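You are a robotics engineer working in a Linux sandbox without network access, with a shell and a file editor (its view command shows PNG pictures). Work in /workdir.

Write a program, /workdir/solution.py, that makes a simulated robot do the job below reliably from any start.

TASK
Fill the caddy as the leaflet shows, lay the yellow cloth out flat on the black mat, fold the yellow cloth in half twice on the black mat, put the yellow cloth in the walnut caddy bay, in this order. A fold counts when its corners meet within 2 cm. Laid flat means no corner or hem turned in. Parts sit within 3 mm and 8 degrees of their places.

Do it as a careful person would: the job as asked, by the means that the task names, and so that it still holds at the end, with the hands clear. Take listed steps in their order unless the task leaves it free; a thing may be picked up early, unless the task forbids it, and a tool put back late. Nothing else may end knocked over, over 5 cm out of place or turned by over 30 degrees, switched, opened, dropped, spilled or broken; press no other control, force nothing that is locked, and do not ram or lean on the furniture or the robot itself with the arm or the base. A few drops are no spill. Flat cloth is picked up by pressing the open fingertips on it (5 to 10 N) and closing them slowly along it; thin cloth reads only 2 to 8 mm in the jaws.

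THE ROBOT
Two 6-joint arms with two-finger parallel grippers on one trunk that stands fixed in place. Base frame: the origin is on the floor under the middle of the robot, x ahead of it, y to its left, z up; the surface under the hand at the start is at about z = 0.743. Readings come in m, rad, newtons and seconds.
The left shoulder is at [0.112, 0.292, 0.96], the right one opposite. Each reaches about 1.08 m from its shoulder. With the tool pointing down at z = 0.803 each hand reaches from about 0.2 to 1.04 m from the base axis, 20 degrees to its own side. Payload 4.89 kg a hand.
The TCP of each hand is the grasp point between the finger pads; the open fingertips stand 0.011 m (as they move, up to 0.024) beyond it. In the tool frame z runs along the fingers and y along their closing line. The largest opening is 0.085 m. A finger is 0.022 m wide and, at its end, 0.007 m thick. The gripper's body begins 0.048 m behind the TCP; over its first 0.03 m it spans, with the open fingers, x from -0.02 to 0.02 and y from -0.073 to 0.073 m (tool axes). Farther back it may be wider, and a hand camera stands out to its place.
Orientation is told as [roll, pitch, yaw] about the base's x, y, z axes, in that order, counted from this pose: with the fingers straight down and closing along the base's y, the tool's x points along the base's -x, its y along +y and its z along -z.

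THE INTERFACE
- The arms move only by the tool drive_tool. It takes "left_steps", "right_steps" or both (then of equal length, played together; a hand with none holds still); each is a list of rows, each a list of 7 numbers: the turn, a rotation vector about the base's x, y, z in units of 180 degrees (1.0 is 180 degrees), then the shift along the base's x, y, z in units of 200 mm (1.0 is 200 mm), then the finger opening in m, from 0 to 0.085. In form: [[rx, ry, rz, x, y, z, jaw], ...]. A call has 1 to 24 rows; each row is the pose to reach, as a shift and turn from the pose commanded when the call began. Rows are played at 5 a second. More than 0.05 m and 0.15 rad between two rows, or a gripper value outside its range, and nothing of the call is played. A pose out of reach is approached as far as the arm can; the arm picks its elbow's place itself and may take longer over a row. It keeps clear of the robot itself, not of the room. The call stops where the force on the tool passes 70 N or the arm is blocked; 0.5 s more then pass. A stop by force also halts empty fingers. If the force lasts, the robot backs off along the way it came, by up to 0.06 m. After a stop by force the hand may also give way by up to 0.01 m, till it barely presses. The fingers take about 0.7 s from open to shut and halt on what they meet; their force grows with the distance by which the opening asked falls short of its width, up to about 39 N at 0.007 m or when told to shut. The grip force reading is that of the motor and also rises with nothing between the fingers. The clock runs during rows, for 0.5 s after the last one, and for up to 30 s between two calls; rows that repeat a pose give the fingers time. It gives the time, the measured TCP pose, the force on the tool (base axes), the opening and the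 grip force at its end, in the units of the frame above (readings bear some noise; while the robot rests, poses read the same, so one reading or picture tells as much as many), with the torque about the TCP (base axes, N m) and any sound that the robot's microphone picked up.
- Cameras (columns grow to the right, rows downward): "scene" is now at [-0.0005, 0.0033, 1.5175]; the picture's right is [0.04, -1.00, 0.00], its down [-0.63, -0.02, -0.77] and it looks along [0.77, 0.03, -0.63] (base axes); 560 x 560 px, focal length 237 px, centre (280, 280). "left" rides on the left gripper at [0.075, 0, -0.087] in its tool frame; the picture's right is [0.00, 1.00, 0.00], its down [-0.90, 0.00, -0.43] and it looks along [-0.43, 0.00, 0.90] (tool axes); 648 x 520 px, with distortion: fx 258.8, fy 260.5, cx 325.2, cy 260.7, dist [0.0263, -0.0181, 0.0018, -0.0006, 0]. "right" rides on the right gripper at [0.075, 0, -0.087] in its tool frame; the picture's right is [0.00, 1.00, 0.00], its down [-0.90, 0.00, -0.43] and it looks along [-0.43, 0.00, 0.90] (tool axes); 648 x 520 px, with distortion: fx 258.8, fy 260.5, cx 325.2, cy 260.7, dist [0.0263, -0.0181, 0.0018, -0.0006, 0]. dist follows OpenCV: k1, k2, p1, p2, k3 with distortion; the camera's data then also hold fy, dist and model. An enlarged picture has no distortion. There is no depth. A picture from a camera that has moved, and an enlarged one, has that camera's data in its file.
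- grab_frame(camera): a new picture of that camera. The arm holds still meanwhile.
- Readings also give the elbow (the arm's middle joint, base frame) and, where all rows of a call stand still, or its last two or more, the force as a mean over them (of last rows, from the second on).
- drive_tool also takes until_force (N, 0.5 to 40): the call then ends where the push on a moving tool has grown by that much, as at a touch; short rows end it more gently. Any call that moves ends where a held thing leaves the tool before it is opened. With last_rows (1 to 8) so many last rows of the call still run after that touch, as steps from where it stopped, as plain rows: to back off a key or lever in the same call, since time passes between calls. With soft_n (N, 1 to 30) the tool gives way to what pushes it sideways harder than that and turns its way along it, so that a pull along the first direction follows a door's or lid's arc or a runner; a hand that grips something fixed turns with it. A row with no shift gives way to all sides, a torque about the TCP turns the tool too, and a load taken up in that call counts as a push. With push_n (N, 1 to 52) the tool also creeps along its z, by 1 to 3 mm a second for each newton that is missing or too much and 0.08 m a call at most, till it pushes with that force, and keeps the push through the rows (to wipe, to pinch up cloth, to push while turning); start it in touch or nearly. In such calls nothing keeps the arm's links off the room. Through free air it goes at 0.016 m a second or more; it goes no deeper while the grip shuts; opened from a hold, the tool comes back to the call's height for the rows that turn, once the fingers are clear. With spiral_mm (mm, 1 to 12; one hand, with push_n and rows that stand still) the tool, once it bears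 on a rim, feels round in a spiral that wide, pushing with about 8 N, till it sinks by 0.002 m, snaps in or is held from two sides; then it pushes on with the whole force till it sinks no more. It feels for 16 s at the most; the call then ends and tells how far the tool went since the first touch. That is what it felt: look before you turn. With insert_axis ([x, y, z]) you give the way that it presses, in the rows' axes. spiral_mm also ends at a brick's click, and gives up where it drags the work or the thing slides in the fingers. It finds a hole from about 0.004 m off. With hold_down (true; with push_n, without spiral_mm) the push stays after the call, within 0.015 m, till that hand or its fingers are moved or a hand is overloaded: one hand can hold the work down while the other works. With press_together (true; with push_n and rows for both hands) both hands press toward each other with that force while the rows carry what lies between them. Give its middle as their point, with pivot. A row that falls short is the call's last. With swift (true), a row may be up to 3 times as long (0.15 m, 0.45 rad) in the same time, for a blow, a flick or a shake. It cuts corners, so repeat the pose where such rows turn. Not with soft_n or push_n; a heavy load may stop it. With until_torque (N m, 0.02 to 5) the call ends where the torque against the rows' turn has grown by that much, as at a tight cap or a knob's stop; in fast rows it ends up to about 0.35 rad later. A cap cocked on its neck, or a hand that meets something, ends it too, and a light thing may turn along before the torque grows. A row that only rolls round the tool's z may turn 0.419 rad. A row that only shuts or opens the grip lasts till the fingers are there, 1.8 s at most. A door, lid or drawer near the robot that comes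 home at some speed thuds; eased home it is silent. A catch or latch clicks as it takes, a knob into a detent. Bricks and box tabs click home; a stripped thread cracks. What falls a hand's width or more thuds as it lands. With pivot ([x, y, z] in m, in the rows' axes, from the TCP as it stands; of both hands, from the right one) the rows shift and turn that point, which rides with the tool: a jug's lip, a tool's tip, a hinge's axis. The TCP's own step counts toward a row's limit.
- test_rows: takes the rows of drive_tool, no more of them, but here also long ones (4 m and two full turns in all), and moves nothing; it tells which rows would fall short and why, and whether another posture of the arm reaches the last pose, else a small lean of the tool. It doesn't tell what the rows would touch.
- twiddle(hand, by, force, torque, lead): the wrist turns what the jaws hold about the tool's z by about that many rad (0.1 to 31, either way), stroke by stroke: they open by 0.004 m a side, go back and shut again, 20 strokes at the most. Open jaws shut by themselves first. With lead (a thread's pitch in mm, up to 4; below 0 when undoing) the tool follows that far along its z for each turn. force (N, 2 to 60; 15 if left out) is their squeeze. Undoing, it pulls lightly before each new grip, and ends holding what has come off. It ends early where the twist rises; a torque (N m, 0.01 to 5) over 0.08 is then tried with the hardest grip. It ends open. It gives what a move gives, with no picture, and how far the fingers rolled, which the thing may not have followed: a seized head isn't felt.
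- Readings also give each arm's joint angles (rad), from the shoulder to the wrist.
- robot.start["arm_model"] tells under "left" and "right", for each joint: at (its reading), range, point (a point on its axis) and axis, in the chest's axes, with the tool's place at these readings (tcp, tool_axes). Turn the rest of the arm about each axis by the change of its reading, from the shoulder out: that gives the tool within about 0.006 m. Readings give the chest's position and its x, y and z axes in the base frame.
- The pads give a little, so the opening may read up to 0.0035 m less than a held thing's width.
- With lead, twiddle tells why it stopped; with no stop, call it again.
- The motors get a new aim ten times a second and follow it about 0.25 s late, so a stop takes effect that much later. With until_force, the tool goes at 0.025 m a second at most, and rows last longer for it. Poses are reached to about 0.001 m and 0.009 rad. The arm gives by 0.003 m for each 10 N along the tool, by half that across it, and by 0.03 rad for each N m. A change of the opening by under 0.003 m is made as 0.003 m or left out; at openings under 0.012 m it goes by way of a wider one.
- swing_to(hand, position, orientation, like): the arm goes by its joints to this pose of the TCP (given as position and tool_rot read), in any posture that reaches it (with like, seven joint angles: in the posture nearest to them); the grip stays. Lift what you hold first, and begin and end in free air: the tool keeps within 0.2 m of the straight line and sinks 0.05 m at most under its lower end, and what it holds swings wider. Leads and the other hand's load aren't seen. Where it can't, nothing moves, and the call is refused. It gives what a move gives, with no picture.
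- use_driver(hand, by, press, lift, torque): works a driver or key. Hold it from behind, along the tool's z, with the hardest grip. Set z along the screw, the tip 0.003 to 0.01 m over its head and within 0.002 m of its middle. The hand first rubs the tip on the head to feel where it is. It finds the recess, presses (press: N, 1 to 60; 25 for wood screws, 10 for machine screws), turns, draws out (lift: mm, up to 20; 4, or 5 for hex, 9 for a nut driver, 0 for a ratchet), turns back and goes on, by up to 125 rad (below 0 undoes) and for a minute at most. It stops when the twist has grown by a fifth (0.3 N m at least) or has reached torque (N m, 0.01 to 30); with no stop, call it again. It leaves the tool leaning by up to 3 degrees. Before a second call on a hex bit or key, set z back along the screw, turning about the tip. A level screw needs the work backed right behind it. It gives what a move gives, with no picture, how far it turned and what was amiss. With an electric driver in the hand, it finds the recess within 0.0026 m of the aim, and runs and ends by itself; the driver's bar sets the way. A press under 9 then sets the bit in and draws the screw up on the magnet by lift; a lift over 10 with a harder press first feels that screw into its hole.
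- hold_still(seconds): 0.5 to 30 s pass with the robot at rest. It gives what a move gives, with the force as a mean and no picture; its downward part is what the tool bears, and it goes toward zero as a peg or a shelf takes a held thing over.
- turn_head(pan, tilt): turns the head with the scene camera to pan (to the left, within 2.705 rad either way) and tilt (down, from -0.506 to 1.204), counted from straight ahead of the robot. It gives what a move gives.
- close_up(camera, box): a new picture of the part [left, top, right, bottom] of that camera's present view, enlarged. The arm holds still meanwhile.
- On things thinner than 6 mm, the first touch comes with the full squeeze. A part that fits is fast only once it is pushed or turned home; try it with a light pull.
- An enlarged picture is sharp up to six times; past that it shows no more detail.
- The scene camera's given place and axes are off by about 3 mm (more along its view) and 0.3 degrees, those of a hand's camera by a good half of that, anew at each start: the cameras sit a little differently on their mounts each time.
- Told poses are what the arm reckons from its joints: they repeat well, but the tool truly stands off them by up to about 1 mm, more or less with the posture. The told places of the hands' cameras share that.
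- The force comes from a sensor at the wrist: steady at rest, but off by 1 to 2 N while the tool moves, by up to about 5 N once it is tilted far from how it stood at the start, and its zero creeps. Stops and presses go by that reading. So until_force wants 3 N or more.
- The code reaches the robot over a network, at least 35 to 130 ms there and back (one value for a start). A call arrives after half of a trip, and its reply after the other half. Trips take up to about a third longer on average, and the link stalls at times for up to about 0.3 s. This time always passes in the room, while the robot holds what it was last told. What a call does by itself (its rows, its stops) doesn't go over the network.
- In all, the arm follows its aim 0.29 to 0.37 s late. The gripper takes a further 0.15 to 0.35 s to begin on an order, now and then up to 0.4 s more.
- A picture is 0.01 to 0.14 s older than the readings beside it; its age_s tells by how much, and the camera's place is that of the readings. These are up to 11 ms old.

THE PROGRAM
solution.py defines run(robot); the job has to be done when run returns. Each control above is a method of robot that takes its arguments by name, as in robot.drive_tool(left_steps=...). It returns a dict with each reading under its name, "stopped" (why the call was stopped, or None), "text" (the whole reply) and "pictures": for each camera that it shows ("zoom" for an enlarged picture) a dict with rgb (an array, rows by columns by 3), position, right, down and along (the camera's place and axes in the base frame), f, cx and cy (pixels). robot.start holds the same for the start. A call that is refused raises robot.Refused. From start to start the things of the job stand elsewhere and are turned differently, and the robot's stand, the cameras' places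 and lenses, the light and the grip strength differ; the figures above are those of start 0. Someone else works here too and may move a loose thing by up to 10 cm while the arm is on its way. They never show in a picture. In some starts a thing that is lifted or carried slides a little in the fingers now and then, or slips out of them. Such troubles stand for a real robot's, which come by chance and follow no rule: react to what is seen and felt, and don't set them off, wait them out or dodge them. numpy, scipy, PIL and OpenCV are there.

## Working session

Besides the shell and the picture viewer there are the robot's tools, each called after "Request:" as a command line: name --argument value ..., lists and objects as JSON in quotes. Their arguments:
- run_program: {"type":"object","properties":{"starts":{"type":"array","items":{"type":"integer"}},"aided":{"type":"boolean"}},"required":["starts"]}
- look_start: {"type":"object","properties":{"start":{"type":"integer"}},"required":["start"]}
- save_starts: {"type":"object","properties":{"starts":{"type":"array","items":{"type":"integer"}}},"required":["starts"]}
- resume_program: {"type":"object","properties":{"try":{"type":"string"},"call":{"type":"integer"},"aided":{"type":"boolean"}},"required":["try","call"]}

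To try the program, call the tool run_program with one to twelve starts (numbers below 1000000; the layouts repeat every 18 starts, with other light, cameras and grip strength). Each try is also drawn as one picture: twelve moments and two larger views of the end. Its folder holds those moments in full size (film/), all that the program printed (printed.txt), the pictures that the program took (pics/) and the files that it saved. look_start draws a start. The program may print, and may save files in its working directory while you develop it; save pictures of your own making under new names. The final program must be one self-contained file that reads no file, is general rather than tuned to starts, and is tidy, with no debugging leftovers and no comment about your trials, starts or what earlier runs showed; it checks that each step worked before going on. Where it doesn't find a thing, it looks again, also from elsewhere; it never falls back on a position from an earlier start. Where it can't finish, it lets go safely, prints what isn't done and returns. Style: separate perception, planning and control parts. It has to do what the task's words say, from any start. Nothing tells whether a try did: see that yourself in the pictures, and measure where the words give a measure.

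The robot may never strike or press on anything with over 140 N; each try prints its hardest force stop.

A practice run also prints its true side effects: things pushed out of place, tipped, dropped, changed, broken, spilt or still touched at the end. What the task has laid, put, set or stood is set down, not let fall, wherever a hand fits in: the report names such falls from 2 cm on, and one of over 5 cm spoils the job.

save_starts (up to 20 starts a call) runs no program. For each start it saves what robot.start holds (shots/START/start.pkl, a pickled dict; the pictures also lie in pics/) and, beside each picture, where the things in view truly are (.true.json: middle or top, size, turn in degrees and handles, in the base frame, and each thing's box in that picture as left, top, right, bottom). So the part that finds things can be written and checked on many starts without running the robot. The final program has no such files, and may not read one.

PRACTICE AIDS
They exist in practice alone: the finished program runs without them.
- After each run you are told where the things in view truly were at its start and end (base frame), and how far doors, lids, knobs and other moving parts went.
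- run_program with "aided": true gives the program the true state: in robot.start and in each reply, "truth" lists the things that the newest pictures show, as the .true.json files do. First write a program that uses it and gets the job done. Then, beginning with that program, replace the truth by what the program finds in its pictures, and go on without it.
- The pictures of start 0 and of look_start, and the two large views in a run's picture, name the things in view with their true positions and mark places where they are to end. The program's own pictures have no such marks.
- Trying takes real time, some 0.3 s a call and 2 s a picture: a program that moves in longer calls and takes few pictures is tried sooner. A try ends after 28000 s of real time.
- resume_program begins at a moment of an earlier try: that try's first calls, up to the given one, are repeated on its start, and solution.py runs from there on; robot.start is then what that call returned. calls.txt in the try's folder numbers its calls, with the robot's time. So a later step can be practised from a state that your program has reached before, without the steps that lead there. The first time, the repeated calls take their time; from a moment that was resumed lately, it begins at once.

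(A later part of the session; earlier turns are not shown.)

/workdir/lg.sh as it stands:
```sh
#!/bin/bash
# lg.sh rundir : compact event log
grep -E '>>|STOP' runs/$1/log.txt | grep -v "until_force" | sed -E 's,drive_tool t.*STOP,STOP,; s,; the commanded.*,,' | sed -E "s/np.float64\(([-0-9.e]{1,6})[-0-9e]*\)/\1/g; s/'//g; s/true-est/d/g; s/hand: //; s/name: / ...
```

Request:
run_program --starts '[188,197,189,190,193,185,184,181,192,183]' --aided true

```text
start 188: the program ran to its end; ended at 1361 s after 658 calls; force stops 0; side effects: none; picture: runs/080_start188/film.png
truly, at the start (base frame, m): table oil bottle middle [0.582, 0.193, 0.784], turned -130.0 degrees; wood soap bottle middle [0.822, 0.211, 0.78], turned -160.0 degrees; touch up pen middle [0.672, 0.354, 0.792], turned -78.0 degrees; cork block middle [0.798, 0.331, 0.763], turned -123.0 degrees; wax tin middle [0.746, 0.197, 0.758], turned -132.0 degrees; wax applicator middle [0.789, 0.426, 0.765], turned -138.0 degrees; filler stick middle [0.712, 0.256, 0.766], turned -99.0 degrees; filler stick middle [0.671, 0.19, 0.766], turned 4.0 degrees; filler stick middle [0.579, 0.269, 0.766], turned 42.0 degrees; yellow cloth middle [0.397, 0.36, 0.76], its own corners [[0.347, 0.349, 0.741], [0.418, 0.287, 0.741], [0.34, 0.303, 0.752], [0.419, 0.488, 0.741]], 24% lying open; black mat top [0.512, -0.035, 0.743], turned -90.0 degrees; walnut caddy bay top [0.451, -0.355, 0.746], turned -90.0 degrees; leaflet middle [0.828, -0.119, 0.873], turned -97.0 degrees; pen holder middle [0.607, 0.341, 0.752], turned -78.0 degrees; walnut caddy middle [0.507, -0.355, 0.757], turned -90.0 degrees
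truly, at the end (base frame, m): table oil bottle middle [0.635, -0.278, 0.802], turned -130.0 degrees; wood soap bottle middle [0.637, -0.335, 0.798], turned -130.0 degrees; touch up pen middle [0.64, -0.383, 0.802], turned -89.0 degrees; cork block middle [0.641, -0.43, 0.781], turned -90.0 degrees; wax tin middle [0.585, -0.278, 0.776], turned -133.0 degrees; wax applicator middle [0.586, -0.335, 0.783], turned -138.0 degrees; filler stick middle [0.581, -0.444, 0.784], turned -90.0 degrees; filler stick middle [0.58, -0.378, 0.784], turned 0.0 degrees; filler stick middle [0.581, -0.412, 0.784], turned 0.0 degrees; yellow cloth middle [0.458, -0.084, 0.757], its own corners [[0.558, 0.051, 0.753], [0.536, -0.049, 0.763], [0.393, -0.254, 0.782], [0.522, -0.044, 0.744]], 31% lying open; black mat top [0.512, -0.035, 0.743], turned -90.0 degrees; walnut caddy bay top [0.451, -0.355, 0.746], turned -90.0 degrees; walnut caddy middle [0.507, -0.355, 0.757], turned -90.0 degrees; pen holder middle [0.607, 0.341, 0.752], turned -78.0 degrees
FAIL wall cap
min 56 cpu 1.4 MB 326

start 197: the program ran to its end; ended at 1266 s after 628 calls; force stops 0; side effects: none; picture: runs/080_start197/film.png
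truly, at the start (base frame, m): table oil bottle middle [0.605, 0.205, 0.784], turned -38.0 degrees; wood soap bottle middle [0.772, 0.394, 0.78], turned 43.0 degrees; touch up pen middle [0.651, 0.402, 0.792], turned -89.0 degrees; cork block middle [0.62, 0.289, 0.763], turned -120.0 degrees; wax tin middle [0.851, 0.322, 0.758], turned 60.0 degrees; wax applicator middle [0.722, 0.228, 0.765], turned -35.0 degrees; filler stick middle [0.666, 0.322, 0.766], turned 165.0 degrees; filler stick middle [0.758, 0.331, 0.766], turned 180.0 degrees; filler stick middle [0.455, 0.19, 0.766], turned -102.0 degrees; yellow cloth middle [0.385, 0.294, 0.763], its own corners [[0.335, 0.298, 0.741], [0.379, 0.196, 0.741], [0.327, 0.242, 0.749], [0.446, 0.359, 0.741]], 21% lying open; black mat top [0.512, -0.035, 0.743], turned -90.0 degrees; walnut caddy bay top [0.451, -0.355, 0.746], turned -90.0 degrees; pen holder middle [0.585, 0.4, 0.752], turned -89.0 degrees; leaflet middle [0.834, -0.127, 0.873], turned -97.0 degrees; walnut caddy middle [0.507, -0.355, 0.757], turned -90.0 degrees
truly, at the end (base frame, m): table oil bottle middle [0.636, -0.279, 0.802], turned -38.0 degrees; wood soap bottle middle [0.636, -0.336, 0.798], turned 72.0 degrees; touch up pen middle [0.641, -0.384, 0.802], turned -90.0 degrees; cork block middle [0.641, -0.431, 0.781], turned -90.0 degrees; wax tin middle [0.585, -0.278, 0.776], turned 60.0 degrees; wax applicator middle [0.585, -0.335, 0.783], turned -35.0 degrees; filler stick middle [0.581, -0.412, 0.784], turned -180.0 degrees; filler stick middle [0.58, -0.445, 0.784], turned 180.0 degrees; filler stick middle [0.581, -0.379, 0.784], turned -90.0 degrees; yellow cloth middle [0.506, -0.062, 0.753], its own corners [[0.608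, -0.026, 0.749], [0.476, 0.045, 0.745], [0.441, 0.061, 0.744], [0.629, -0.078, 0.751]], 33% lying open; black mat top [0.512, -0.035, 0.743], turned -90.0 degrees; walnut caddy bay top [0.451, -0.355, 0.746], turned -90.0 degrees; pen holder middle [0.585, 0.4, 0.752], turned -89.0 degrees; walnut caddy middle [0.507, -0.355, 0.757], turned -90.0 degrees
FAIL wall cap
min 55 cpu 1.3 MB 329

start 189: the program ran to its end; ended at 1408 s after 723 calls; force stops 0; side effects: none; picture: runs/080_start189/film.png
truly, at the start (base frame, m): table oil bottle middle [0.969, 0.293, 0.784], turned 84.0 degrees; wood soap bottle middle [0.787, 0.509, 0.78], turned 154.0 degrees; touch up pen middle [1.017, 0.445, 0.792], turned -85.0 degrees; cork block middle [1.065, 0.285, 0.763], turned 70.0 degrees; wax tin middle [0.834, 0.245, 0.758], turned -10.0 degrees; wax applicator middle [0.86, 0.351, 0.765], turned 169.0 degrees; filler stick middle [0.916, 0.251, 0.766], turned -59.0 degrees; filler stick middle [0.902, 0.287, 0.766], turned -119.0 degrees; filler stick middle [0.772, 0.278, 0.766], turned -164.0 degrees; yellow cloth middle [0.683, 0.343, 0.76], its own corners [[0.629, 0.346, 0.741], [0.673, 0.242, 0.741], [0.626, 0.295, 0.759], [0.711, 0.46, 0.741]], 22% lying open; black mat top [0.812, 0.015, 0.743], turned -90.0 degrees; walnut caddy bay top [0.751, -0.305, 0.746], turned -90.0 degrees; walnut caddy middle [0.807, -0.305, 0.757], turned -90.0 degrees
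truly, at the end (base frame, m): table oil bottle middle [0.936, -0.23, 0.802], turned 84.0 degrees; wood soap bottle middle [0.937, -0.285, 0.798], turned -160.0 degrees; touch up pen middle [0.942, -0.333, 0.802], turned -89.0 degrees; cork block middle [0.942, -0.381, 0.781], turned 90.0 degrees; wax tin middle [0.885, -0.228, 0.776], turned -11.0 degrees; wax applicator middle [0.886, -0.285, 0.783], turned 169.0 degrees; filler stick middle [0.882, -0.362, 0.784], turned -90.0 degrees; filler stick middle [0.882, -0.395, 0.784], turned 180.0 degrees; filler stick middle [0.882, -0.329, 0.784], turned -180.0 degrees; yellow cloth middle [0.718, 0.032, 0.745], its own corners [[0.786, -0.116, 0.75], [0.779, 0.178, 0.755], [0.786, 0.183, 0.744], [0.788, -0.115, 0.744]], 52% lying open; black mat top [0.812, 0.015, 0.743], turned -90.0 degrees; walnut caddy bay top [0.752, -0.306, 0.746], turned -90.0 degrees
FAIL wall cap
min 56 cpu 1.4 MB 330

start 190: the program ran to its end; ended at 1433 s after 721 calls; force stops 0; side effects: none; picture: runs/080_start190/film.png
truly, at the start (base frame, m): table oil bottle middle [0.912, 0.28, 0.784], turned 135.0 degrees; wood soap bottle middle [0.763, 0.271, 0.78], turned 10.0 degrees; touch up pen middle [0.955, 0.461, 0.792], turned -86.0 degrees; cork block middle [1.027, 0.347, 0.763], turned -23.0 degrees; wax tin middle [0.856, 0.537, 0.758], turned -50.0 degrees; wax applicator middle [0.977, 0.277, 0.765], turned 71.0 degrees; filler stick middle [0.917, 0.395, 0.766], turned 99.0 degrees; filler stick middle [0.835, 0.266, 0.766], turned -53.0 degrees; filler stick middle [0.974, 0.343, 0.766], turned -14.0 degrees; yellow cloth middle [0.684, 0.351, 0.761], its own corners [[0.639, 0.356,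 0.741], [0.679, 0.261, 0.741], [0.624, 0.318, 0.77], [0.728, 0.459, 0.741]], 22% lying open; black mat top [0.812, 0.015, 0.743], turned -90.0 degrees; walnut caddy bay top [0.751, -0.305, 0.746], turned -90.0 degrees; pen holder middle [0.889, 0.457, 0.752], turned -86.0 degrees
truly, at the end (base frame, m): table oil bottle middle [0.936, -0.23, 0.802], turned 135.0 degrees; wood soap bottle middle [0.937, -0.286, 0.798], turned 56.0 degrees; touch up pen middle [0.942, -0.334, 0.802], turned -89.0 degrees; cork block middle [0.943, -0.382, 0.781], turned -90.0 degrees; wax tin middle [0.885, -0.23, 0.776], turned -50.0 degrees; wax applicator middle [0.886, -0.287, 0.783], turned 72.0 degrees; filler stick middle [0.883, -0.331, 0.784], turned 91.0 degrees; filler stick middle [0.883, -0.364, 0.784], turned -89.0 degrees; filler stick middle [0.884, -0.397, 0.784], turned 0.0 degrees; yellow cloth middle [0.771, -0.088, 0.753], its own corners [[0.639, -0.139, 0.744], [0.843, 0.043, 0.749], [0.816, 0.027, 0.744], [0.826, -0.177, 0.741]], 41% lying open; black mat top [0.812, 0.015, 0.743], turned -90.0 degrees; walnut caddy bay top [0.752, -0.309, 0.746], turned -89.0 degrees
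FAIL wall cap
min 56 cpu 1.6 MB 537

start 193: the program ran to its end; ended at 1460 s after 776 calls; force stops 0; side effects: none; picture: runs/080_start193/film.png
truly, at the start (base frame, m): table oil bottle middle [0.806, 0.398, 0.784], turned 175.0 degrees; wood soap bottle middle [0.733, 0.57, 0.78], turned -69.0 degrees; touch up pen middle [0.813, 0.485, 0.792], turned -90.0 degrees; cork block middle [0.884, 0.395, 0.763], turned 134.0 degrees; wax tin middle [0.637, 0.567, 0.758], turned 62.0 degrees; wax applicator middle [0.817, 0.301, 0.765], turned -113.0 degrees; filler stick middle [0.645, 0.339, 0.766], turned -9.0 degrees; filler stick middle [0.615, 0.393, 0.766], turned 82.0 degrees; filler stick middle [0.858, 0.456, 0.766], turned -36.0 degrees; yellow cloth middle [0.528, 0.392, 0.763], its own corners [[0.489, 0.405, 0.742], [0.516, 0.274, 0.741], [0.461, 0.384, 0.749], [0.609, 0.49, 0.741]], 21% lying open; black mat top [0.662, 0.065, 0.743], turned -90.0 degrees; walnut caddy bay top [0.601, -0.255, 0.746], turned -90.0 degrees; pen holder middle [0.747, 0.485, 0.752], turned -90.0 degrees; walnut caddy middle [0.657, -0.255, 0.757], turned -90.0 degrees
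truly, at the end (base frame, m): table oil bottle middle [0.785, -0.179, 0.802], turned 175.0 degrees; wood soap bottle middle [0.787, -0.235, 0.798], turned -39.0 degrees; touch up pen middle [0.792, -0.283, 0.802], turned -90.0 degrees; cork block middle [0.791, -0.331, 0.781], turned 90.0 degrees; wax tin middle [0.735, -0.178, 0.776], turned 61.0 degrees; wax applicator middle [0.736, -0.235, 0.783], turned -114.0 degrees; filler stick middle [0.731, -0.279, 0.784], turned 0.0 degrees; filler stick middle [0.731, -0.312, 0.784], turned 90.0 degrees; filler stick middle [0.731, -0.344, 0.784], turned 0.0 degrees; yellow cloth middle [0.687, 0.043, 0.745], its own corners [[0.798, 0.202, 0.744], [0.835, -0.066, 0.754], [0.557, -0.101, 0.744], [0.528, 0.175, 0.747]], 92% lying open; black mat top [0.662, 0.065, 0.743], turned -90.0 degrees; walnut caddy bay top [0.601, -0.255, 0.746], turned -90.0 degrees; pen holder middle [0.747, 0.485, 0.752], turned -90.0 degrees; walnut caddy middle [0.657, -0.255, 0.757], turned -90.0 degrees
FAIL wall cap
min 55 cpu 1.5 MB 327

start 185: the program ran to its end; ended at 1413 s after 589 calls; force stops 0; side effects: none; picture: runs/080_start185/film.png
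truly, at the start (base frame, m): table oil bottle middle [0.877, 0.402, 0.784], turned 103.0 degrees; wood soap bottle middle [0.802, 0.225, 0.78], turned 101.0 degrees; touch up pen middle [0.813, 0.385, 0.792], turned -90.0 degrees; cork block middle [0.773, 0.515, 0.763], turned -38.0 degrees; wax tin middle [0.672, 0.198, 0.758], turned 164.0 degrees; wax applicator middle [0.784, 0.453, 0.765], turned 18.0 degrees; filler stick middle [0.97, 0.258, 0.766], turned -90.0 degrees; filler stick middle [0.614, 0.299, 0.766], turned -9.0 degrees; filler stick middle [0.726, 0.291, 0.766], turned 147.0 degrees; yellow cloth middle [0.53, 0.382, 0.759], its own corners [[0.479, 0.387, 0.741], [0.525, 0.284, 0.741], [0.463, 0.333, 0.741], [0.551, 0.496, 0.741]], 24% lying open; black mat top [0.662, -0.035, 0.743], turned -90.0 degrees; walnut caddy bay top [0.601, -0.355, 0.746], turned -90.0 degrees; walnut caddy middle [0.657, -0.355, 0.757], turned -90.0 degrees; pen holder middle [0.747, 0.385, 0.752], turned -90.0 degrees; leaflet middle [1.015, -0.05, 0.873], turned -89.0 degrees
truly, at the end (base frame, m): table oil bottle middle [0.785, -0.279, 0.802], turned 103.0 degrees; wood soap bottle middle [0.802, 0.225, 0.78], turned 99.0 degrees; touch up pen middle [0.817, 0.432, 0.762], turned 15.0 degrees; cork block middle [0.773, 0.515, 0.763], turned -38.0 degrees; wax tin middle [0.672, 0.198, 0.758], turned 164.0 degrees; wax applicator middle [0.784, 0.453, 0.765], turned 18.0 degrees; filler stick middle [0.97, 0.258, 0.766], turned -90.0 degrees; filler stick middle [0.614, 0.299, 0.766], turned -9.0 degrees; filler stick middle [0.711, 0.253, 0.746], turned 153.0 degrees; yellow cloth middle [0.53, 0.382, 0.759], its own corners [[0.479, 0.387, 0.741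], [0.525, 0.284, 0.741], [0.463, 0.333, 0.741], [0.551, 0.496, 0.741]], 24% lying open; black mat top [0.662, -0.035, 0.743], turned -90.0 degrees; walnut caddy bay top [0.601, -0.355, 0.746], turned -90.0 degrees; walnut caddy middle [0.657, -0.355, 0.757], turned -90.0 degrees; pen holder middle [0.746, 0.387, 0.752], turned -91.0 degrees
FAIL the soap bottle could not be set into its hole
min 34 cpu 7.1 MB 590

start 184: the program ran to its end; ended at 1394 s after 680 calls; force stops 0; side effects: none; picture: runs/080_start184/film.png
truly, at the start (base frame, m): table oil bottle middle [0.905, 0.586, 0.784], turned 81.0 degrees; wood soap bottle middle [0.968, 0.547, 0.78], turned -161.0 degrees; touch up pen middle [0.9, 0.453, 0.792], turned -95.0 degrees; cork block middle [0.781, 0.546, 0.763], turned -55.0 degrees; wax tin middle [0.874, 0.313, 0.758], turned -114.0 degrees; wax applicator middle [1.094, 0.405, 0.765], turned 1.0 degrees; filler stick middle [0.773, 0.304, 0.766], turned 63.0 degrees; filler stick middle [0.783, 0.27, 0.766], turned 39.0 degrees; filler stick middle [0.959, 0.347, 0.766], turned 80.0 degrees; yellow cloth middle [0.699, 0.384, 0.762], its own corners [[0.639, 0.388, 0.741], [0.692, 0.307, 0.74], [0.654, 0.358, 0.781], [0.712, 0.508, 0.741]], 22% lying open; black mat top [0.762, 0.065, 0.743], turned -90.0 degrees; walnut caddy bay top [0.701, -0.255, 0.746], turned -90.0 degrees; pen holder middle [0.834, 0.458, 0.752], turned -95.0 degrees
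truly, at the end (base frame, m): table oil bottle middle [0.885, -0.18, 0.802], turned 78.0 degrees; wood soap bottle middle [0.886, -0.235, 0.798], turned -130.0 degrees; touch up pen middle [0.89, -0.283, 0.802], turned -90.0 degrees; cork block middle [0.891, -0.332, 0.781], turned -91.0 degrees; wax tin middle [0.835, -0.178, 0.776], turned -115.0 degrees; wax applicator middle [0.835, -0.235, 0.783], turned 1.0 degrees; filler stick middle [0.831, -0.345, 0.784], turned 90.0 degrees; filler stick middle [0.831, -0.312, 0.784], turned 1.0 degrees; filler stick middle [0.831, -0.28, 0.784], turned 89.0 degrees; yellow cloth middle [0.743, 0.132, 0.758], its own corners [[0.724, 0.138, 0.745], [0.632, 0.265, 0.748], [0.735, 0.068, 0.744], [0.837, -0.028, 0.75]], 44% lying open; black mat top [0.762, 0.065, 0.743], turned -90.0 degrees; walnut caddy bay top [0.701, -0.255, 0.746], turned -90.0 degrees
FAIL wall cap
min 55 cpu 1.4 MB 326

start 181: the program ran to its end; ended at 1530 s after 783 calls; force stops 0; side effects: none; picture: runs/080_start181/film.png
truly, at the start (base frame, m): table oil bottle middle [0.819, 0.268, 0.784], turned -45.0 degrees; wood soap bottle middle [0.987, 0.199, 0.78], turned -168.0 degrees; touch up pen middle [0.935, 0.407, 0.792], turned -85.0 degrees; cork block middle [0.747, 0.344, 0.763], turned 76.0 degrees; wax tin middle [0.902, 0.302, 0.758], turned 49.0 degrees; wax applicator middle [0.782, 0.489, 0.765], turned -156.0 degrees; filler stick middle [0.817, 0.198, 0.766], turned 110.0 degrees; filler stick middle [1.004, 0.315, 0.766], turned 0.0 degrees; filler stick middle [0.744, 0.227, 0.766], turned 28.0 degrees; yellow cloth middle [0.646, 0.303, 0.762], its own corners [[0.596, 0.306, 0.744],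 [0.647, 0.218, 0.741], [0.595, 0.262, 0.743], [0.666, 0.419, 0.741]], 20% lying open; black mat top [0.762, -0.035, 0.743], turned -90.0 degrees; walnut caddy bay top [0.701, -0.355, 0.746], turned -90.0 degrees; pen holder middle [0.869, 0.402, 0.752], turned -85.0 degrees; walnut caddy middle [0.757, -0.355, 0.757], turned -90.0 degrees
truly, at the end (base frame, m): table oil bottle middle [0.885, -0.279, 0.802], turned -45.0 degrees; wood soap bottle middle [0.887, -0.335, 0.798], turned -122.0 degrees; touch up pen middle [0.891, -0.383, 0.802], turned -84.0 degrees; cork block middle [0.891, -0.432, 0.781], turned 90.0 degrees; wax tin middle [0.835, -0.278, 0.776], turned 40.0 degrees; wax applicator middle [0.835, -0.336, 0.783], turned -156.0 degrees; filler stick middle [0.832, -0.413, 0.784], turned 90.0 degrees; filler stick middle [0.832, -0.445, 0.784], turned 0.0 degrees; filler stick middle [0.831, -0.38, 0.784], turned -1.0 degrees; yellow cloth middle [0.697, -0.348, 0.752], its own corners [[0.634, -0.289, 0.748], [0.652, -0.267, 0.747], [0.627, -0.285, 0.747], [0.619, -0.302, 0.757]], 25% lying open; black mat top [0.762, -0.035, 0.743], turned -90.0 degrees; walnut caddy bay top [0.701, -0.355, 0.746], turned -90.0 degrees
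FAIL wall cap
min 56 cpu 1.8 MB 538

start 192: the program ran to its end; ended at 1528 s after 759 calls; force stops 0; side effects: none; picture: runs/080_start192/film.png
truly, at the start (base frame, m): table oil bottle middle [0.805, 0.197, 0.784], turned -91.0 degrees; wood soap bottle middle [0.905, 0.195, 0.78], turned -155.0 degrees; touch up pen middle [0.852, 0.377, 0.792], turned -91.0 degrees; cork block middle [0.924, 0.332, 0.763], turned -157.0 degrees; wax tin middle [0.781, 0.27, 0.758], turned 74.0 degrees; wax applicator middle [0.671, 0.489, 0.765], turned -142.0 degrees; filler stick middle [0.835, 0.448, 0.766], turned 106.0 degrees; filler stick middle [0.709, 0.232, 0.766], turned -29.0 degrees; filler stick middle [0.917, 0.45, 0.766], turned -126.0 degrees; yellow cloth middle [0.592, 0.326, 0.764], its own corners [[0.543, 0.312, 0.741], [0.604, 0.239, 0.741], [0.543, 0.299, 0.781], [0.61, 0.454, 0.741]], 20% lying open; black mat top [0.712, -0.035, 0.743], turned -90.0 degrees; walnut caddy bay top [0.651, -0.355, 0.746], turned -90.0 degrees; pen holder middle [0.786, 0.379, 0.752], turned -91.0 degrees; walnut caddy middle [0.707, -0.355, 0.757], turned -90.0 degrees
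truly, at the end (base frame, m): table oil bottle middle [0.835, -0.279, 0.802], turned -91.0 degrees; wood soap bottle middle [0.837, -0.336, 0.798], turned -73.0 degrees; touch up pen middle [0.841, -0.383, 0.802], turned -87.0 degrees; cork block middle [0.841, -0.431, 0.781], turned -90.0 degrees; wax tin middle [0.785, -0.279, 0.776], turned 76.0 degrees; wax applicator middle [0.785, -0.336, 0.783], turned -142.0 degrees; filler stick middle [0.781, -0.412, 0.784], turned 90.0 degrees; filler stick middle [0.78, -0.379, 0.784], turned -90.0 degrees; filler stick middle [0.78, -0.446, 0.784], turned -89.0 degrees; yellow cloth middle [0.636, 0.116, 0.756], its own corners [[0.605, 0.086, 0.744], [0.671, 0.013, 0.754], [0.724, 0.043, 0.744], [0.717, 0.095, 0.745]], 25% lying open; black mat top [0.712, -0.035, 0.743], turned -90.0 degrees; walnut caddy bay top [0.651, -0.355, 0.746], turned -90.0 degrees; walnut caddy middle [0.707, -0.355, 0.757], turned -90.0 degrees
FAIL wall cap
min 56 cpu 2.2 MB 554

start 183: the program ran to its end; ended at 1563 s after 782 calls; force stops 0; side effects: none; picture: runs/080_start183/film.png
truly, at the start (base frame, m): table oil bottle middle [0.788, 0.533, 0.784], turned 150.0 degrees; wood soap bottle middle [0.946, 0.446, 0.78], turned -131.0 degrees; touch up pen middle [0.834, 0.404, 0.792], turned -99.0 degrees; cork block middle [0.743, 0.326, 0.763], turned -26.0 degrees; wax tin middle [0.936, 0.218, 0.758], turned 126.0 degrees; wax applicator middle [0.638, 0.325, 0.765], turned 30.0 degrees; filler stick middle [0.923, 0.308, 0.766], turned 73.0 degrees; filler stick middle [0.839, 0.513, 0.766], turned 115.0 degrees; filler stick middle [0.658, 0.227, 0.766], turned 8.0 degrees; yellow cloth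 middle [0.555, 0.378, 0.766], its own corners [[0.503, 0.376, 0.741], [0.542, 0.266, 0.741], [0.495, 0.334, 0.753], [0.604, 0.476, 0.741]], 20% lying open; black mat top [0.662, 0.015, 0.743], turned -90.0 degrees; walnut caddy bay top [0.601, -0.305, 0.746], turned -90.0 degrees; pen holder middle [0.769, 0.415, 0.752], turned -99.0 degrees; walnut caddy middle [0.657, -0.305, 0.757], turned -90.0 degrees
truly, at the end (base frame, m): table oil bottle middle [0.786, -0.229, 0.802], turned 150.0 degrees; wood soap bottle middle [0.787, -0.286, 0.798], turned -101.0 degrees; touch up pen middle [0.791, -0.333, 0.802], turned -90.0 degrees; cork block middle [0.791, -0.382, 0.781], turned -90.0 degrees; wax tin middle [0.735, -0.228, 0.776], turned 125.0 degrees; wax applicator middle [0.735, -0.285, 0.783], turned 30.0 degrees; filler stick middle [0.731, -0.362, 0.784], turned 90.0 degrees; filler stick middle [0.731, -0.396, 0.784], turned 90.0 degrees; filler stick middle [0.73, -0.33, 0.784], turned -1.0 degrees; yellow cloth middle [0.454, -0.17, 0.735], its own corners [[0.486, -0.167, 0.744], [0.514, -0.191, 0.741], [0.439, -0.083, 0.668], [0.446, -0.095, 0.667]], 14% lying open; black mat top [0.662, 0.015, 0.743], turned -90.0 degrees; walnut caddy bay top [0.601, -0.305, 0.746], turned -90.0 degrees; walnut caddy middle [0.657, -0.305, 0.757], turned -90.0 degrees; pen holder middle [0.769, 0.415, 0.752], turned -99.0 degrees
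FAIL wall cap
min 57 cpu 1.7 MB 539
```

```bash
cd /workdir; sort -k4 -n /tmp/mem.log | tail -1; cat ls.sh; bash ls.sh 080 | cut -c1-900
```

```text
23:29 Mem: 3984 2644 930 13 666 1340 0.85 0.81 0.62 3/180 14714
#!/bin/bash
# ls.sh runprefix : one line of spreading per start, then the fold events
for r in $(ls -v runs | grep "^$1_"); do echo "== $r: $(./lg.sh $r 100 | grep -E '^[0-9]+ (kite|pair|hem|stroke|flat)' | awk '{printf "%s%s ", substr($2,1,1), substr($3,2)}')"; ./lg.sh $r 260 | grep -E '^(halved|corner|stack|script|plough|match|[0-9]+ folded|[0-9]+ flat)' | sed 's/\.0\b//g; s/array//g' | grep -v '^match'; done
== 080_start181: k.17 k.25 p.33 p.39 p.72 s.77 s.84 h.81 s.82 h.9 s.8 s.96 h.95 s.79 s.0 f.02 k.26 
80 flat 1.02 [] {gaps: [4, 3, 10, 2]} @ 722
halved {outer: [[134, 147], [140, -151]], tops: [[136, 148], [139, -146]], true: [[133, -150], [131, 148], [130, 146], [132, -143]], @: 733}
corner {at: ([143., 142.]), true: [[126, 47], [134, 141], [141, 131], [126, 47]]} @ 749
stack {top: [76, 63], tips: [[75, 60], [70, 72]], apex: [-1, 1], true: [[74, 61], [67, 70], [73, 60], [69, 70]]}
81 folded 0.25 [] {stack: (([152., 148.]), 0.97, 0.013)} spread 12: 21,157,3 14,166,2 20,156,2 16,166,13 @ 758
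stack {top: [62, 70], tips: [[76, 48], [45, 76]], apex: [9, -1], true: [[61, 69], [77, 49], [55, 73], [43, 82]]}
82 folded 0.25 [] {stack: (([160., 161.]), 0.85, 0.042)} spread 48: -131,-247,4 -110,-233,4 -136,-252,4 -146,-264,15 @ 771
== 080_start183: k.16 k.23 p.49 s.82 s.99 s.0 f.02 p.27 p.52 s.79 s.94 h.92 s.76 s.99 s.0 f.03 
74 flat 1.02 [] {gaps: [3, 4, 2, 1]} @ 557
halved {outer: [[132, 150], [132, -149]], tops: [[131, 152], [134, -152]], true: [[132, 150], [133, -148], [132, -149], [133, 148]], @: 568}
corner {at: ([135., 144.]), true: [[134, 144], [130, 49], [128, 50], [135, 141]]} @ 584
stack {top: [78, 70], tips: [[75, 67], [69, 75]], apex: [0, 3], true: [[72, 73], [76, 66], [71, 75], [73, 71]]}
75 folded 0.26 [] {stack: (([152., 152.]), 0.98, 0.011)} spread 10: 14,169,1 18,162,9 13,171,2 15,167,2 @ 593
stack {top: [57, 71], tips: [[85, 44], [54, 77]], apex: [-4, 20], true: [[89, 42], [53, 66], [51, 77], [61, 72]]}
76 folded 0.27 [] {stack: (([177., 157.]), 0.84, 0.046)} spread 51: -131,-230,4 -147,-270,15 -157,-274,15 -154,-263,7 @ 607
85 flat 1.03 [] {gaps: [5, 2, 4, 2]} @ 736
halved {outer: [[132, 150], [133, -149]], tops: [[132, 152], [137, -148]], true: [[131, 149], [131, 149], [133, -149], [126, -141]], @: 747}
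corner {at: ([133., 144.]), true: [[132, 140], [131, 142], [127, 50], [119, 51]]} @ 763
stack {top: [77, 68], tips: [[75, 68], [74, 69]], apex: [0, 1], true: [[73, 67], [73, 69], [74, 65], [61, 71]]}
86 folded 0.26 [] {stack: (([149., 152.]), 0.98, 0.004)} spread 14: 12,165,5 12,167,1 13,163,17 0,169,2 @ 772
== 080_start184: k.2 k.41 p.34 p.29 p.44 p.65 s.81 s.86 s.96 h.98 s.79 f.01 p.26 k.4 k.36 
66 flat 1.01 [] {gaps: [5, 5, 3, 3]} @ 580
halved {outer: [[130, 151], [135, -147]], tops: [[134, 152], [139, -146]], true: [[130, 150], [132, 150], [134, -147], [127, -135]], @: 591}
corner {at: ([135., 146.]), true: [[132, 143], [135, 144], [125, 50], [119, 51]]} @ 607
stack {top: [77, 69], tips: [[74, 67], [70, 72]], apex: [-1, 4], true: [[70, 73], [73, 74], [73, 68], [66, 68]]}
67 folded 0.26 [] {stack: (([148., 150.]), 1, 0.008)} spread 9: -26,158,2 -23,159,1 -23,153,8 -30,153,3 @ 616
stack {top: [61, 74], tips: [[79, 67], [71, 77]], apex: [16, 3], true: [[73, 77], [80, 68], [58, 71], [52, 76]]}
68 folded 0.26 [] {stack: (([165., 155.]), 0.88, 0.019)} spread 29: -119,-230,4 -109,-225,4 -115,-246,11 -121,-251,7 @ 629
== 080_start185: 
== 080_start188: k.22 k.3 k.27 k.31 p.46 p.42 h.75 h.69 h.7 h.65 h.64 s.82 s.86 s.9 h.9 s.81 s.0 f.01 k.25 k.33 
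63 flat 1.01 [] {gaps: [7, 5, 4, 7]} @ 584
halved {outer: [[135, 148], [139, -153]], tops: [[134, 146], [139, -154]], true: [[131, -150], [132, 140], [133, 148], [134, -143]], @: 596}
corner {at: ([133., 144.]), true: [[129, 47], [133, 131], [133, 144], [-0, -4]]} @ 612
stack {top: False, tips: [[73, 70], [62, 81]], apex: [1, 1], true: [[64, 78], [75, 60], [75, 72], [-56, -76]]}
64 folded 0.25 [] {stack: (([147., 151.]), 0.98, inf)} spread 197: 98,177,16 109,159,6 109,171,1 -25,26,9 @ 621
stack {top: False, tips: [[73, 68], [63, 80]], apex: [2, 1], true: [[64, 77], [75, 60], [75, 72], [-56, -76]]}
65 folded 0.25 [] {stack: (([148., 152.]), 0.98, inf)} spread 197: 98,177,16 109,159,6 109,171,1 -25,26,9 @ 625
== 080_start189: k.2 k.21 k.27 k.3 k.3 p.25 p.44 p.56 p.5 p.77 s.8 s.96 p.9 s.81 s.88 s.98 s.99 f.0 
77 flat 1 [] {gaps: [4, 6, 5, 3]} @ 708
== 080_start190: k.19 k.26 k.23 k.32 k.39 k.38 p.38 p.56 s.85 h.85 s.83 s.98 f.0 p.25 k.36 k.38 
73 flat 1 [] {gaps: [8, 8, 5, 4]} @ 628
halved {outer: [[132, 149], [132, -148]], tops: [[133, 150], [134, -150]], true: [[131, 146], [134, 150], [133, -149], [130, -147]], @: 639}
corner {at: ([134., 142.]), true: [[131, 138], [135, 143], [130, 51], [125, 51]]} @ 655
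stack {top: [76, 70], tips: [[74, 65], [65, 76]], apex: [0, 3], true: [[69, 67], [73, 72], [74, 68], [67, 76]]}
74 folded 0.26 [] {stack: (([150., 154.]), 0.99, 0.014)} spread 11: -27,153,2 -23,158,1 -22,154,4 -29,162,5 @ 664
stack {top: [71, 73], tips: [[75, 57], [63, 76]], apex: [-1, 18], true: [[65, 73], [76, 56], [69, 70], [67, 74]]}
75 folded 0.25 [] {stack: (([154., 150.]), 0.92, 0.022)} spread 20: -133,-238,4 -116,-227,4 -130,-234,6 -134,-236,4 @ 677
== 080_start192: k.16 k.35 p.25 k.24 p.26 p.43 s.74 s.98 s.0 h.01 s.82 s.01 f.02 k.25 p.26 k.28 
75 flat 1.02 [] {gaps: [5, 4, 4, 5]} @ 674
halved {outer: [[135, 148], [135, -150]], tops: [[136, 152], [136, -152]], true: [[133, 144], [130, 145], [132, -152], [134, -152]], @: 685}
corner {at: ([136., 142.]), true: [[134, 139], [133, 134], [131, 47], [138, 47]]} @ 701
stack {top: False, tips: [[77, 46], [64, 76]], apex: [-1, 1], true: [[70, 68], [71, 63], [65, 72], [76, 43]]}
76 folded 0.25 [] {stack: (([151., 150.]), 0.96, inf)} spread 32: 15,164,1 16,159,2 10,169,10 21,139,19 @ 710
stack {top: False, tips: [[76, 49], [62, 78]], apex: [-1, -1], true: [[68, 69], [69, 64], [62, 74], [75, 45]]}
77 folded 0.25 [] {stack: (([149., 153.]), 0.95, inf)} spread 32: 15,164,1 16,159,2 10,169,10 21,139,19 @ 714
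== 080_start193: k.18 k.27 k.31 k.45 p.44 p.5 p.77 s.65 s.83 h.85 h.77 h.74 p.74 p.77 s.77 s.94 h.9 s.76 s.96 h.9 s.75 s.92 
== 080_start197: k.18 k.18 k.27 k.26 k.34 p.31 p.33 p.32 p.32 p.63 h.8 s.8 s.89 s.96 s.0 f.01 p.26 
62 flat 1.01 [] {gaps: [5, 4, 3, 5]} @ 571
halved {outer: [[135, 148], [133, -149]], tops: [[135, 150], [134, -150]], true: [[131, 147], [135, -144], [132, -151], [132, 146]], @: 584}
corner {at: ([136., 146.]), true: [[132, 145], [141, 49], [138, 49], [133, 142]]} @ 600
stack {top: [81, 60], tips: [[78, 57], [64, 72]], apex: [5, 1], true: [[67, 73], [79, 59], [74, 71], [69, 71]]}
63 folded 0.26 [] {stack: (([156., 150.]), 0.96, 0.021)} spread 18: 107,173,1 119,159,3 114,171,1 109,171,1 @ 609
```

```bash
cd /workdir; cat runs/079_start0/solution.py 2>/dev/null | head -60; cat stw.py; for s in 181 183 184 190; do ls runs/080_start$s/v*.png | wc -l; grep -n "folded" runs/080_start$s/log.txt | cut -c1-60; done; ls runs/080_start181 | tr '\n' ' ' | cut -c1-1500
```

```text
import sys; sys.path.insert(0,'/workdir')
from stw import *
def run(robot):
    g,w,stack,n=resume_stack(robot)
    if n%2==0: corner_variant(g,w,stack,pats=(0.07,0.09))
    if n%2==1: corner_variant(g,w,stack,sign=(-1,-1))
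    measure(g,w,w.bench.caddy.to_base([*BAY_CENTRE,0])[:2]); log('>>',time.strftime('%X'))
import sys; sys.path.insert(0,'/workdir')
import dev, os
from dev import *
def trace(g,w,tag,pic=True):
    c=g.pose(RIGHT).p
    v=g.zoom('scene',np.array(SPY[0].things['yellow cloth']['own_corners']+[list(fingertips(g.pose(RIGHT)))]),margin=45)
    C=np.array(SPY[0].things['yellow cloth']['own_corners']); 
    log('>> T %-7s sp %2d/%2d'%(tag,spatial.distance.pdist(C[:,:2]).max()*1000,spatial.distance.pdist(C).max()*1000),' '.join('%d,%d,%d'%tuple(np.round((x-C.mean(0))*1000)) for x in C),'z %d w %.1f'%((C[:,2].mean()-MAT_Z)*1000,g.width(RIGHT)*1000))
    if pic: save(cv2.resize(v.rgb,(420,420),interpolation=cv2.INTER_AREA),tag)
def plough(g,edge,inward,jaw=0.042,gap=0.008,force=8):
    yaw=wrap(bearing(inward)-np.pi/2,np.pi)
    spot=edge+inward*(jaw/2-gap)
    pose=tips_at(spot,0.002,tool_axes(yaw,inward*0.04),jaw)
    g.move({RIGHT:[risen(g,RIGHT,TRAVEL_Z-0.04),pose.raised(0.1),pose.raised(0.02),pose.raised(0.005)]},jaw=jaw)
    shares=(0,0,0,0,*np.linspace(0,1,13),1,1)
    g.play({RIGHT:[(g.aim[RIGHT].shifted(at_height(inward,0)*s*jaw/2),jaw*(1-s)) for s in shares]},push_n=force)
    return fingertips(g.aim[RIGHT])[:2],yaw
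def measure(g,w,spot):
    r=scan(g,w,RIGHT,spot,half=0.15,distance=0.36); note('folded',relief=r); return r
def run_steps(g,w,steps,every=True):
    for i,s in enumerate(steps):
        ok=run_script(g,[s])
        if every or i>=2: trace(g,w,'s%d%s'%(i,'' if ok else '!'))
def crease_variant(g,w,stack,rise=0.005,maxtilt=0.12,jaw=0.042,gap=0.008):
    inward,yaw=stack.pose.axes[:2,1],bearing(stack.pose.axes[:,0])
    pin=stack.pose.p[:2]+inward*(jaw-gap-stack.size[1]/2)
    def at(j):
        th=min(maxtilt,np.arcsin(min(1,rise/(j+0.007)))); ax=tool_axes(yaw,inward*th)
        return Pose(at_height(pin-inward*j/2*np.cos(th),MAT_Z+(j/2+0.007)*np.sin(th))-ax[:,2]*fingertip_reach(jaw),ax)
    pose=at(jaw)
    g.move({RIGHT:[risen(g,RIGHT,TRAVEL_Z-0.04),pose.raised(0.1),pose.raised(0.02),pose.raised(0.004)]},jaw=jaw)
    shares=(0,0,0,0,0,*np.linspace(0,1,13),1,1)
    g.play({RIGHT:[(at(jaw*(1-s)).raised(0.004),jaw*(1-s)) for s in shares]},push_n=8)
    trace(g,w,'plough')
    run_steps(g,w,drawing_in(fingertips(g.aim[RIGHT])[:2],yaw,w.bench.caddy))
def corner_variant(g,w,stack,D=0.016,sign=(1,1),pats=()):
    tip=stack.pose.to_base([*(stack.size/2*sign),0])[:2]; d=unit(stack.pose.p[:2]-tip); jaw=2*(D+0.011)+0.014
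    yaw=wrap(bearing(d)+np.pi); spot=tip+d*D
    pose=tips_at(spot,0,tool_axes(yaw),jaw)
    g.move({RIGHT:[risen(g,RIGHT,TRAVEL_Z-0.04),pose.raised(0.1),pose.raised(0.02),pose.raised(0.004)]},jaw=jaw)
    shares=(1,1,1,1,1,*np.linspace(1,0,13)[1:],0,0)
    g.play({RIGHT:[(g.aim[RIGHT],jaw*s) for s in shares]},push_n=7)
    trace(g,w,'pinch')
    c=w.bench.caddy; bay=c.to_base([*BAY_CENTRE,0])[:2]; e=heading(bearing(c.axes[:,0])-np.pi/4); y2=yaw+wrap(bearing(-e)-bearing(d))
    log('>> yaws',yaw,y2)
    over=lambda *st:{RIGHT:[tips_at(bay+s*e,z,tool_axes(y2)) for s,z in st]}
    run_steps(g,w,[Step({RIGHT:[tips_at(spot+d*s,z,tool_axes(yaw)) for s,z in ((0,0.01),(0.02,0.07),(0.08,0.16),(0.13,0.24))]},speed=0.12,settle=1,holding=(RIGHT,)),
      Step(over((-0.17,0.24)),speed=0.15,settle=2,holding=(RIGHT,)),
      Step(over((-0.14,0.19),(-0.06,0.125),(0.02,0.07),(0.065,0.035),(0.085,0.008)),speed=0.1,settle=1,holding=(RIGHT,)),
      Step({},{RIGHT:0.05},settle=4)],every=False)
    g.move(over((0.085,0.05))); g.set_jaws([RIGHT],0.0,3)
    for s in pats:
        g.move(over((s,0.04),(s,0.025))); g.move(over((s,0.003)),until_force=4,speed=0.025); log('>> pat',g.force(RIGHT),fingertips(g.pose(RIGHT))[2]-BAY_Z); g.move(over((s,0.04))); trace(g,w,'pat')
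    g.move(over((0.085,0.12)))
def resume_stack(robot):
    g=begin(robot); w=cloth_world(g); log('>>',time.strftime('%X'))
    stack,pat=pickle.load(open('/workdir/pics/stack0.pkl','rb'))
    r=scan(g,w,RIGHT,stack.pose.p[:2],half=0.15,distance=0.36); stack=measure_stack(r,pat); trace(g,w,'start',False)
    return g,w,stack,int(os.path.basename(os.getcwd())[:3])
20
987:>> 81 folded 0.25 [] {'stack': (array([152., 148.]), np.
1004:>> 82 folded 0.25 [] {'stack': (array([160., 161.]), np
21
774:>> 75 folded 0.26 [] {'stack': (array([152., 152.]), np.
792:>> 76 folded 0.27 [] {'stack': (array([177., 157.]), np.
1002:>> 86 folded 0.26 [] {'stack': (array([149., 152.]), np
18
796:>> 67 folded 0.26 [] {'stack': (array([148., 150.]), np.
813:>> 68 folded 0.26 [] {'stack': (array([165., 155.]), np.
19
859:>> 74 folded 0.26 [] {'stack': (array([150., 154.]), np.
876:>> 75 folded 0.25 [] {'stack': (array([154., 150.]), np.
c017_749.png calls.txt d081_frame.pkl film film.png h000.png h001.png h002.png h003.png h004.png h005.png h006.png h007.png h008.png h009.png h010.png h011.png h012.png h013.png h014.png h015.png h017.png h018.png h019.png log.txt n000_survey.jpg n000_survey.pkl n001_close.jpg n001_close.pkl n002_carried.jpg n002_carried.pkl n003_survey.jpg n003_survey.pkl n004_close.jpg n004_close.pkl n005_carried.jpg n005_carried.pkl n006_put.jpg n006_put.pkl n007_close.jpg n007_close.pkl n008_carried.jpg n008_carried.pkl n009_put.jpg n009_put.pkl n010_close.jpg n010_close.pkl n011_carried.jpg n011_carried.pkl n012_put.jpg n012_put.pkl n013_close.jpg n013_close.pkl n014_carried.jpg n014_carried.pkl n015_put.jpg n015_put.pkl n016_close.jpg n016_close.pkl n017_carried.jpg n017_carried.pkl n018_put.jpg n018_put.pkl n019_close.jpg n019_close.pkl n020_carried.jpg n020_carried.pkl n021_put.jpg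 n021_put.pkl n022_close.jpg n022_close.pkl n023_carried.jpg n023_carried.pkl n024_carried.jpg n024_carried.pkl n025_put.jpg n025_put.pkl n026_close.jpg n026_close.pkl n027_carried.jpg n027_carried.pkl n028_put.jpg n028_put.pkl n029_close.jpg n029_close.pkl n030_carried.jpg n030_carried.pkl n031_put.jpg n031_put.pkl n032_close.jpg n032_close.pkl n033_carried.jpg n033_carried.pkl n034_put.jpg n034_put.pkl n035_close.jpg n035_close.pkl n036_carried.jpg n036_carried.pkl n037_carried.jpg n037_carried.pkl n038_put.jpg n038_put.pkl n039_close.jpg n039_close.pkl n040_survey.jpg n040_survey.pkl n041_close.jpg n041_c
```

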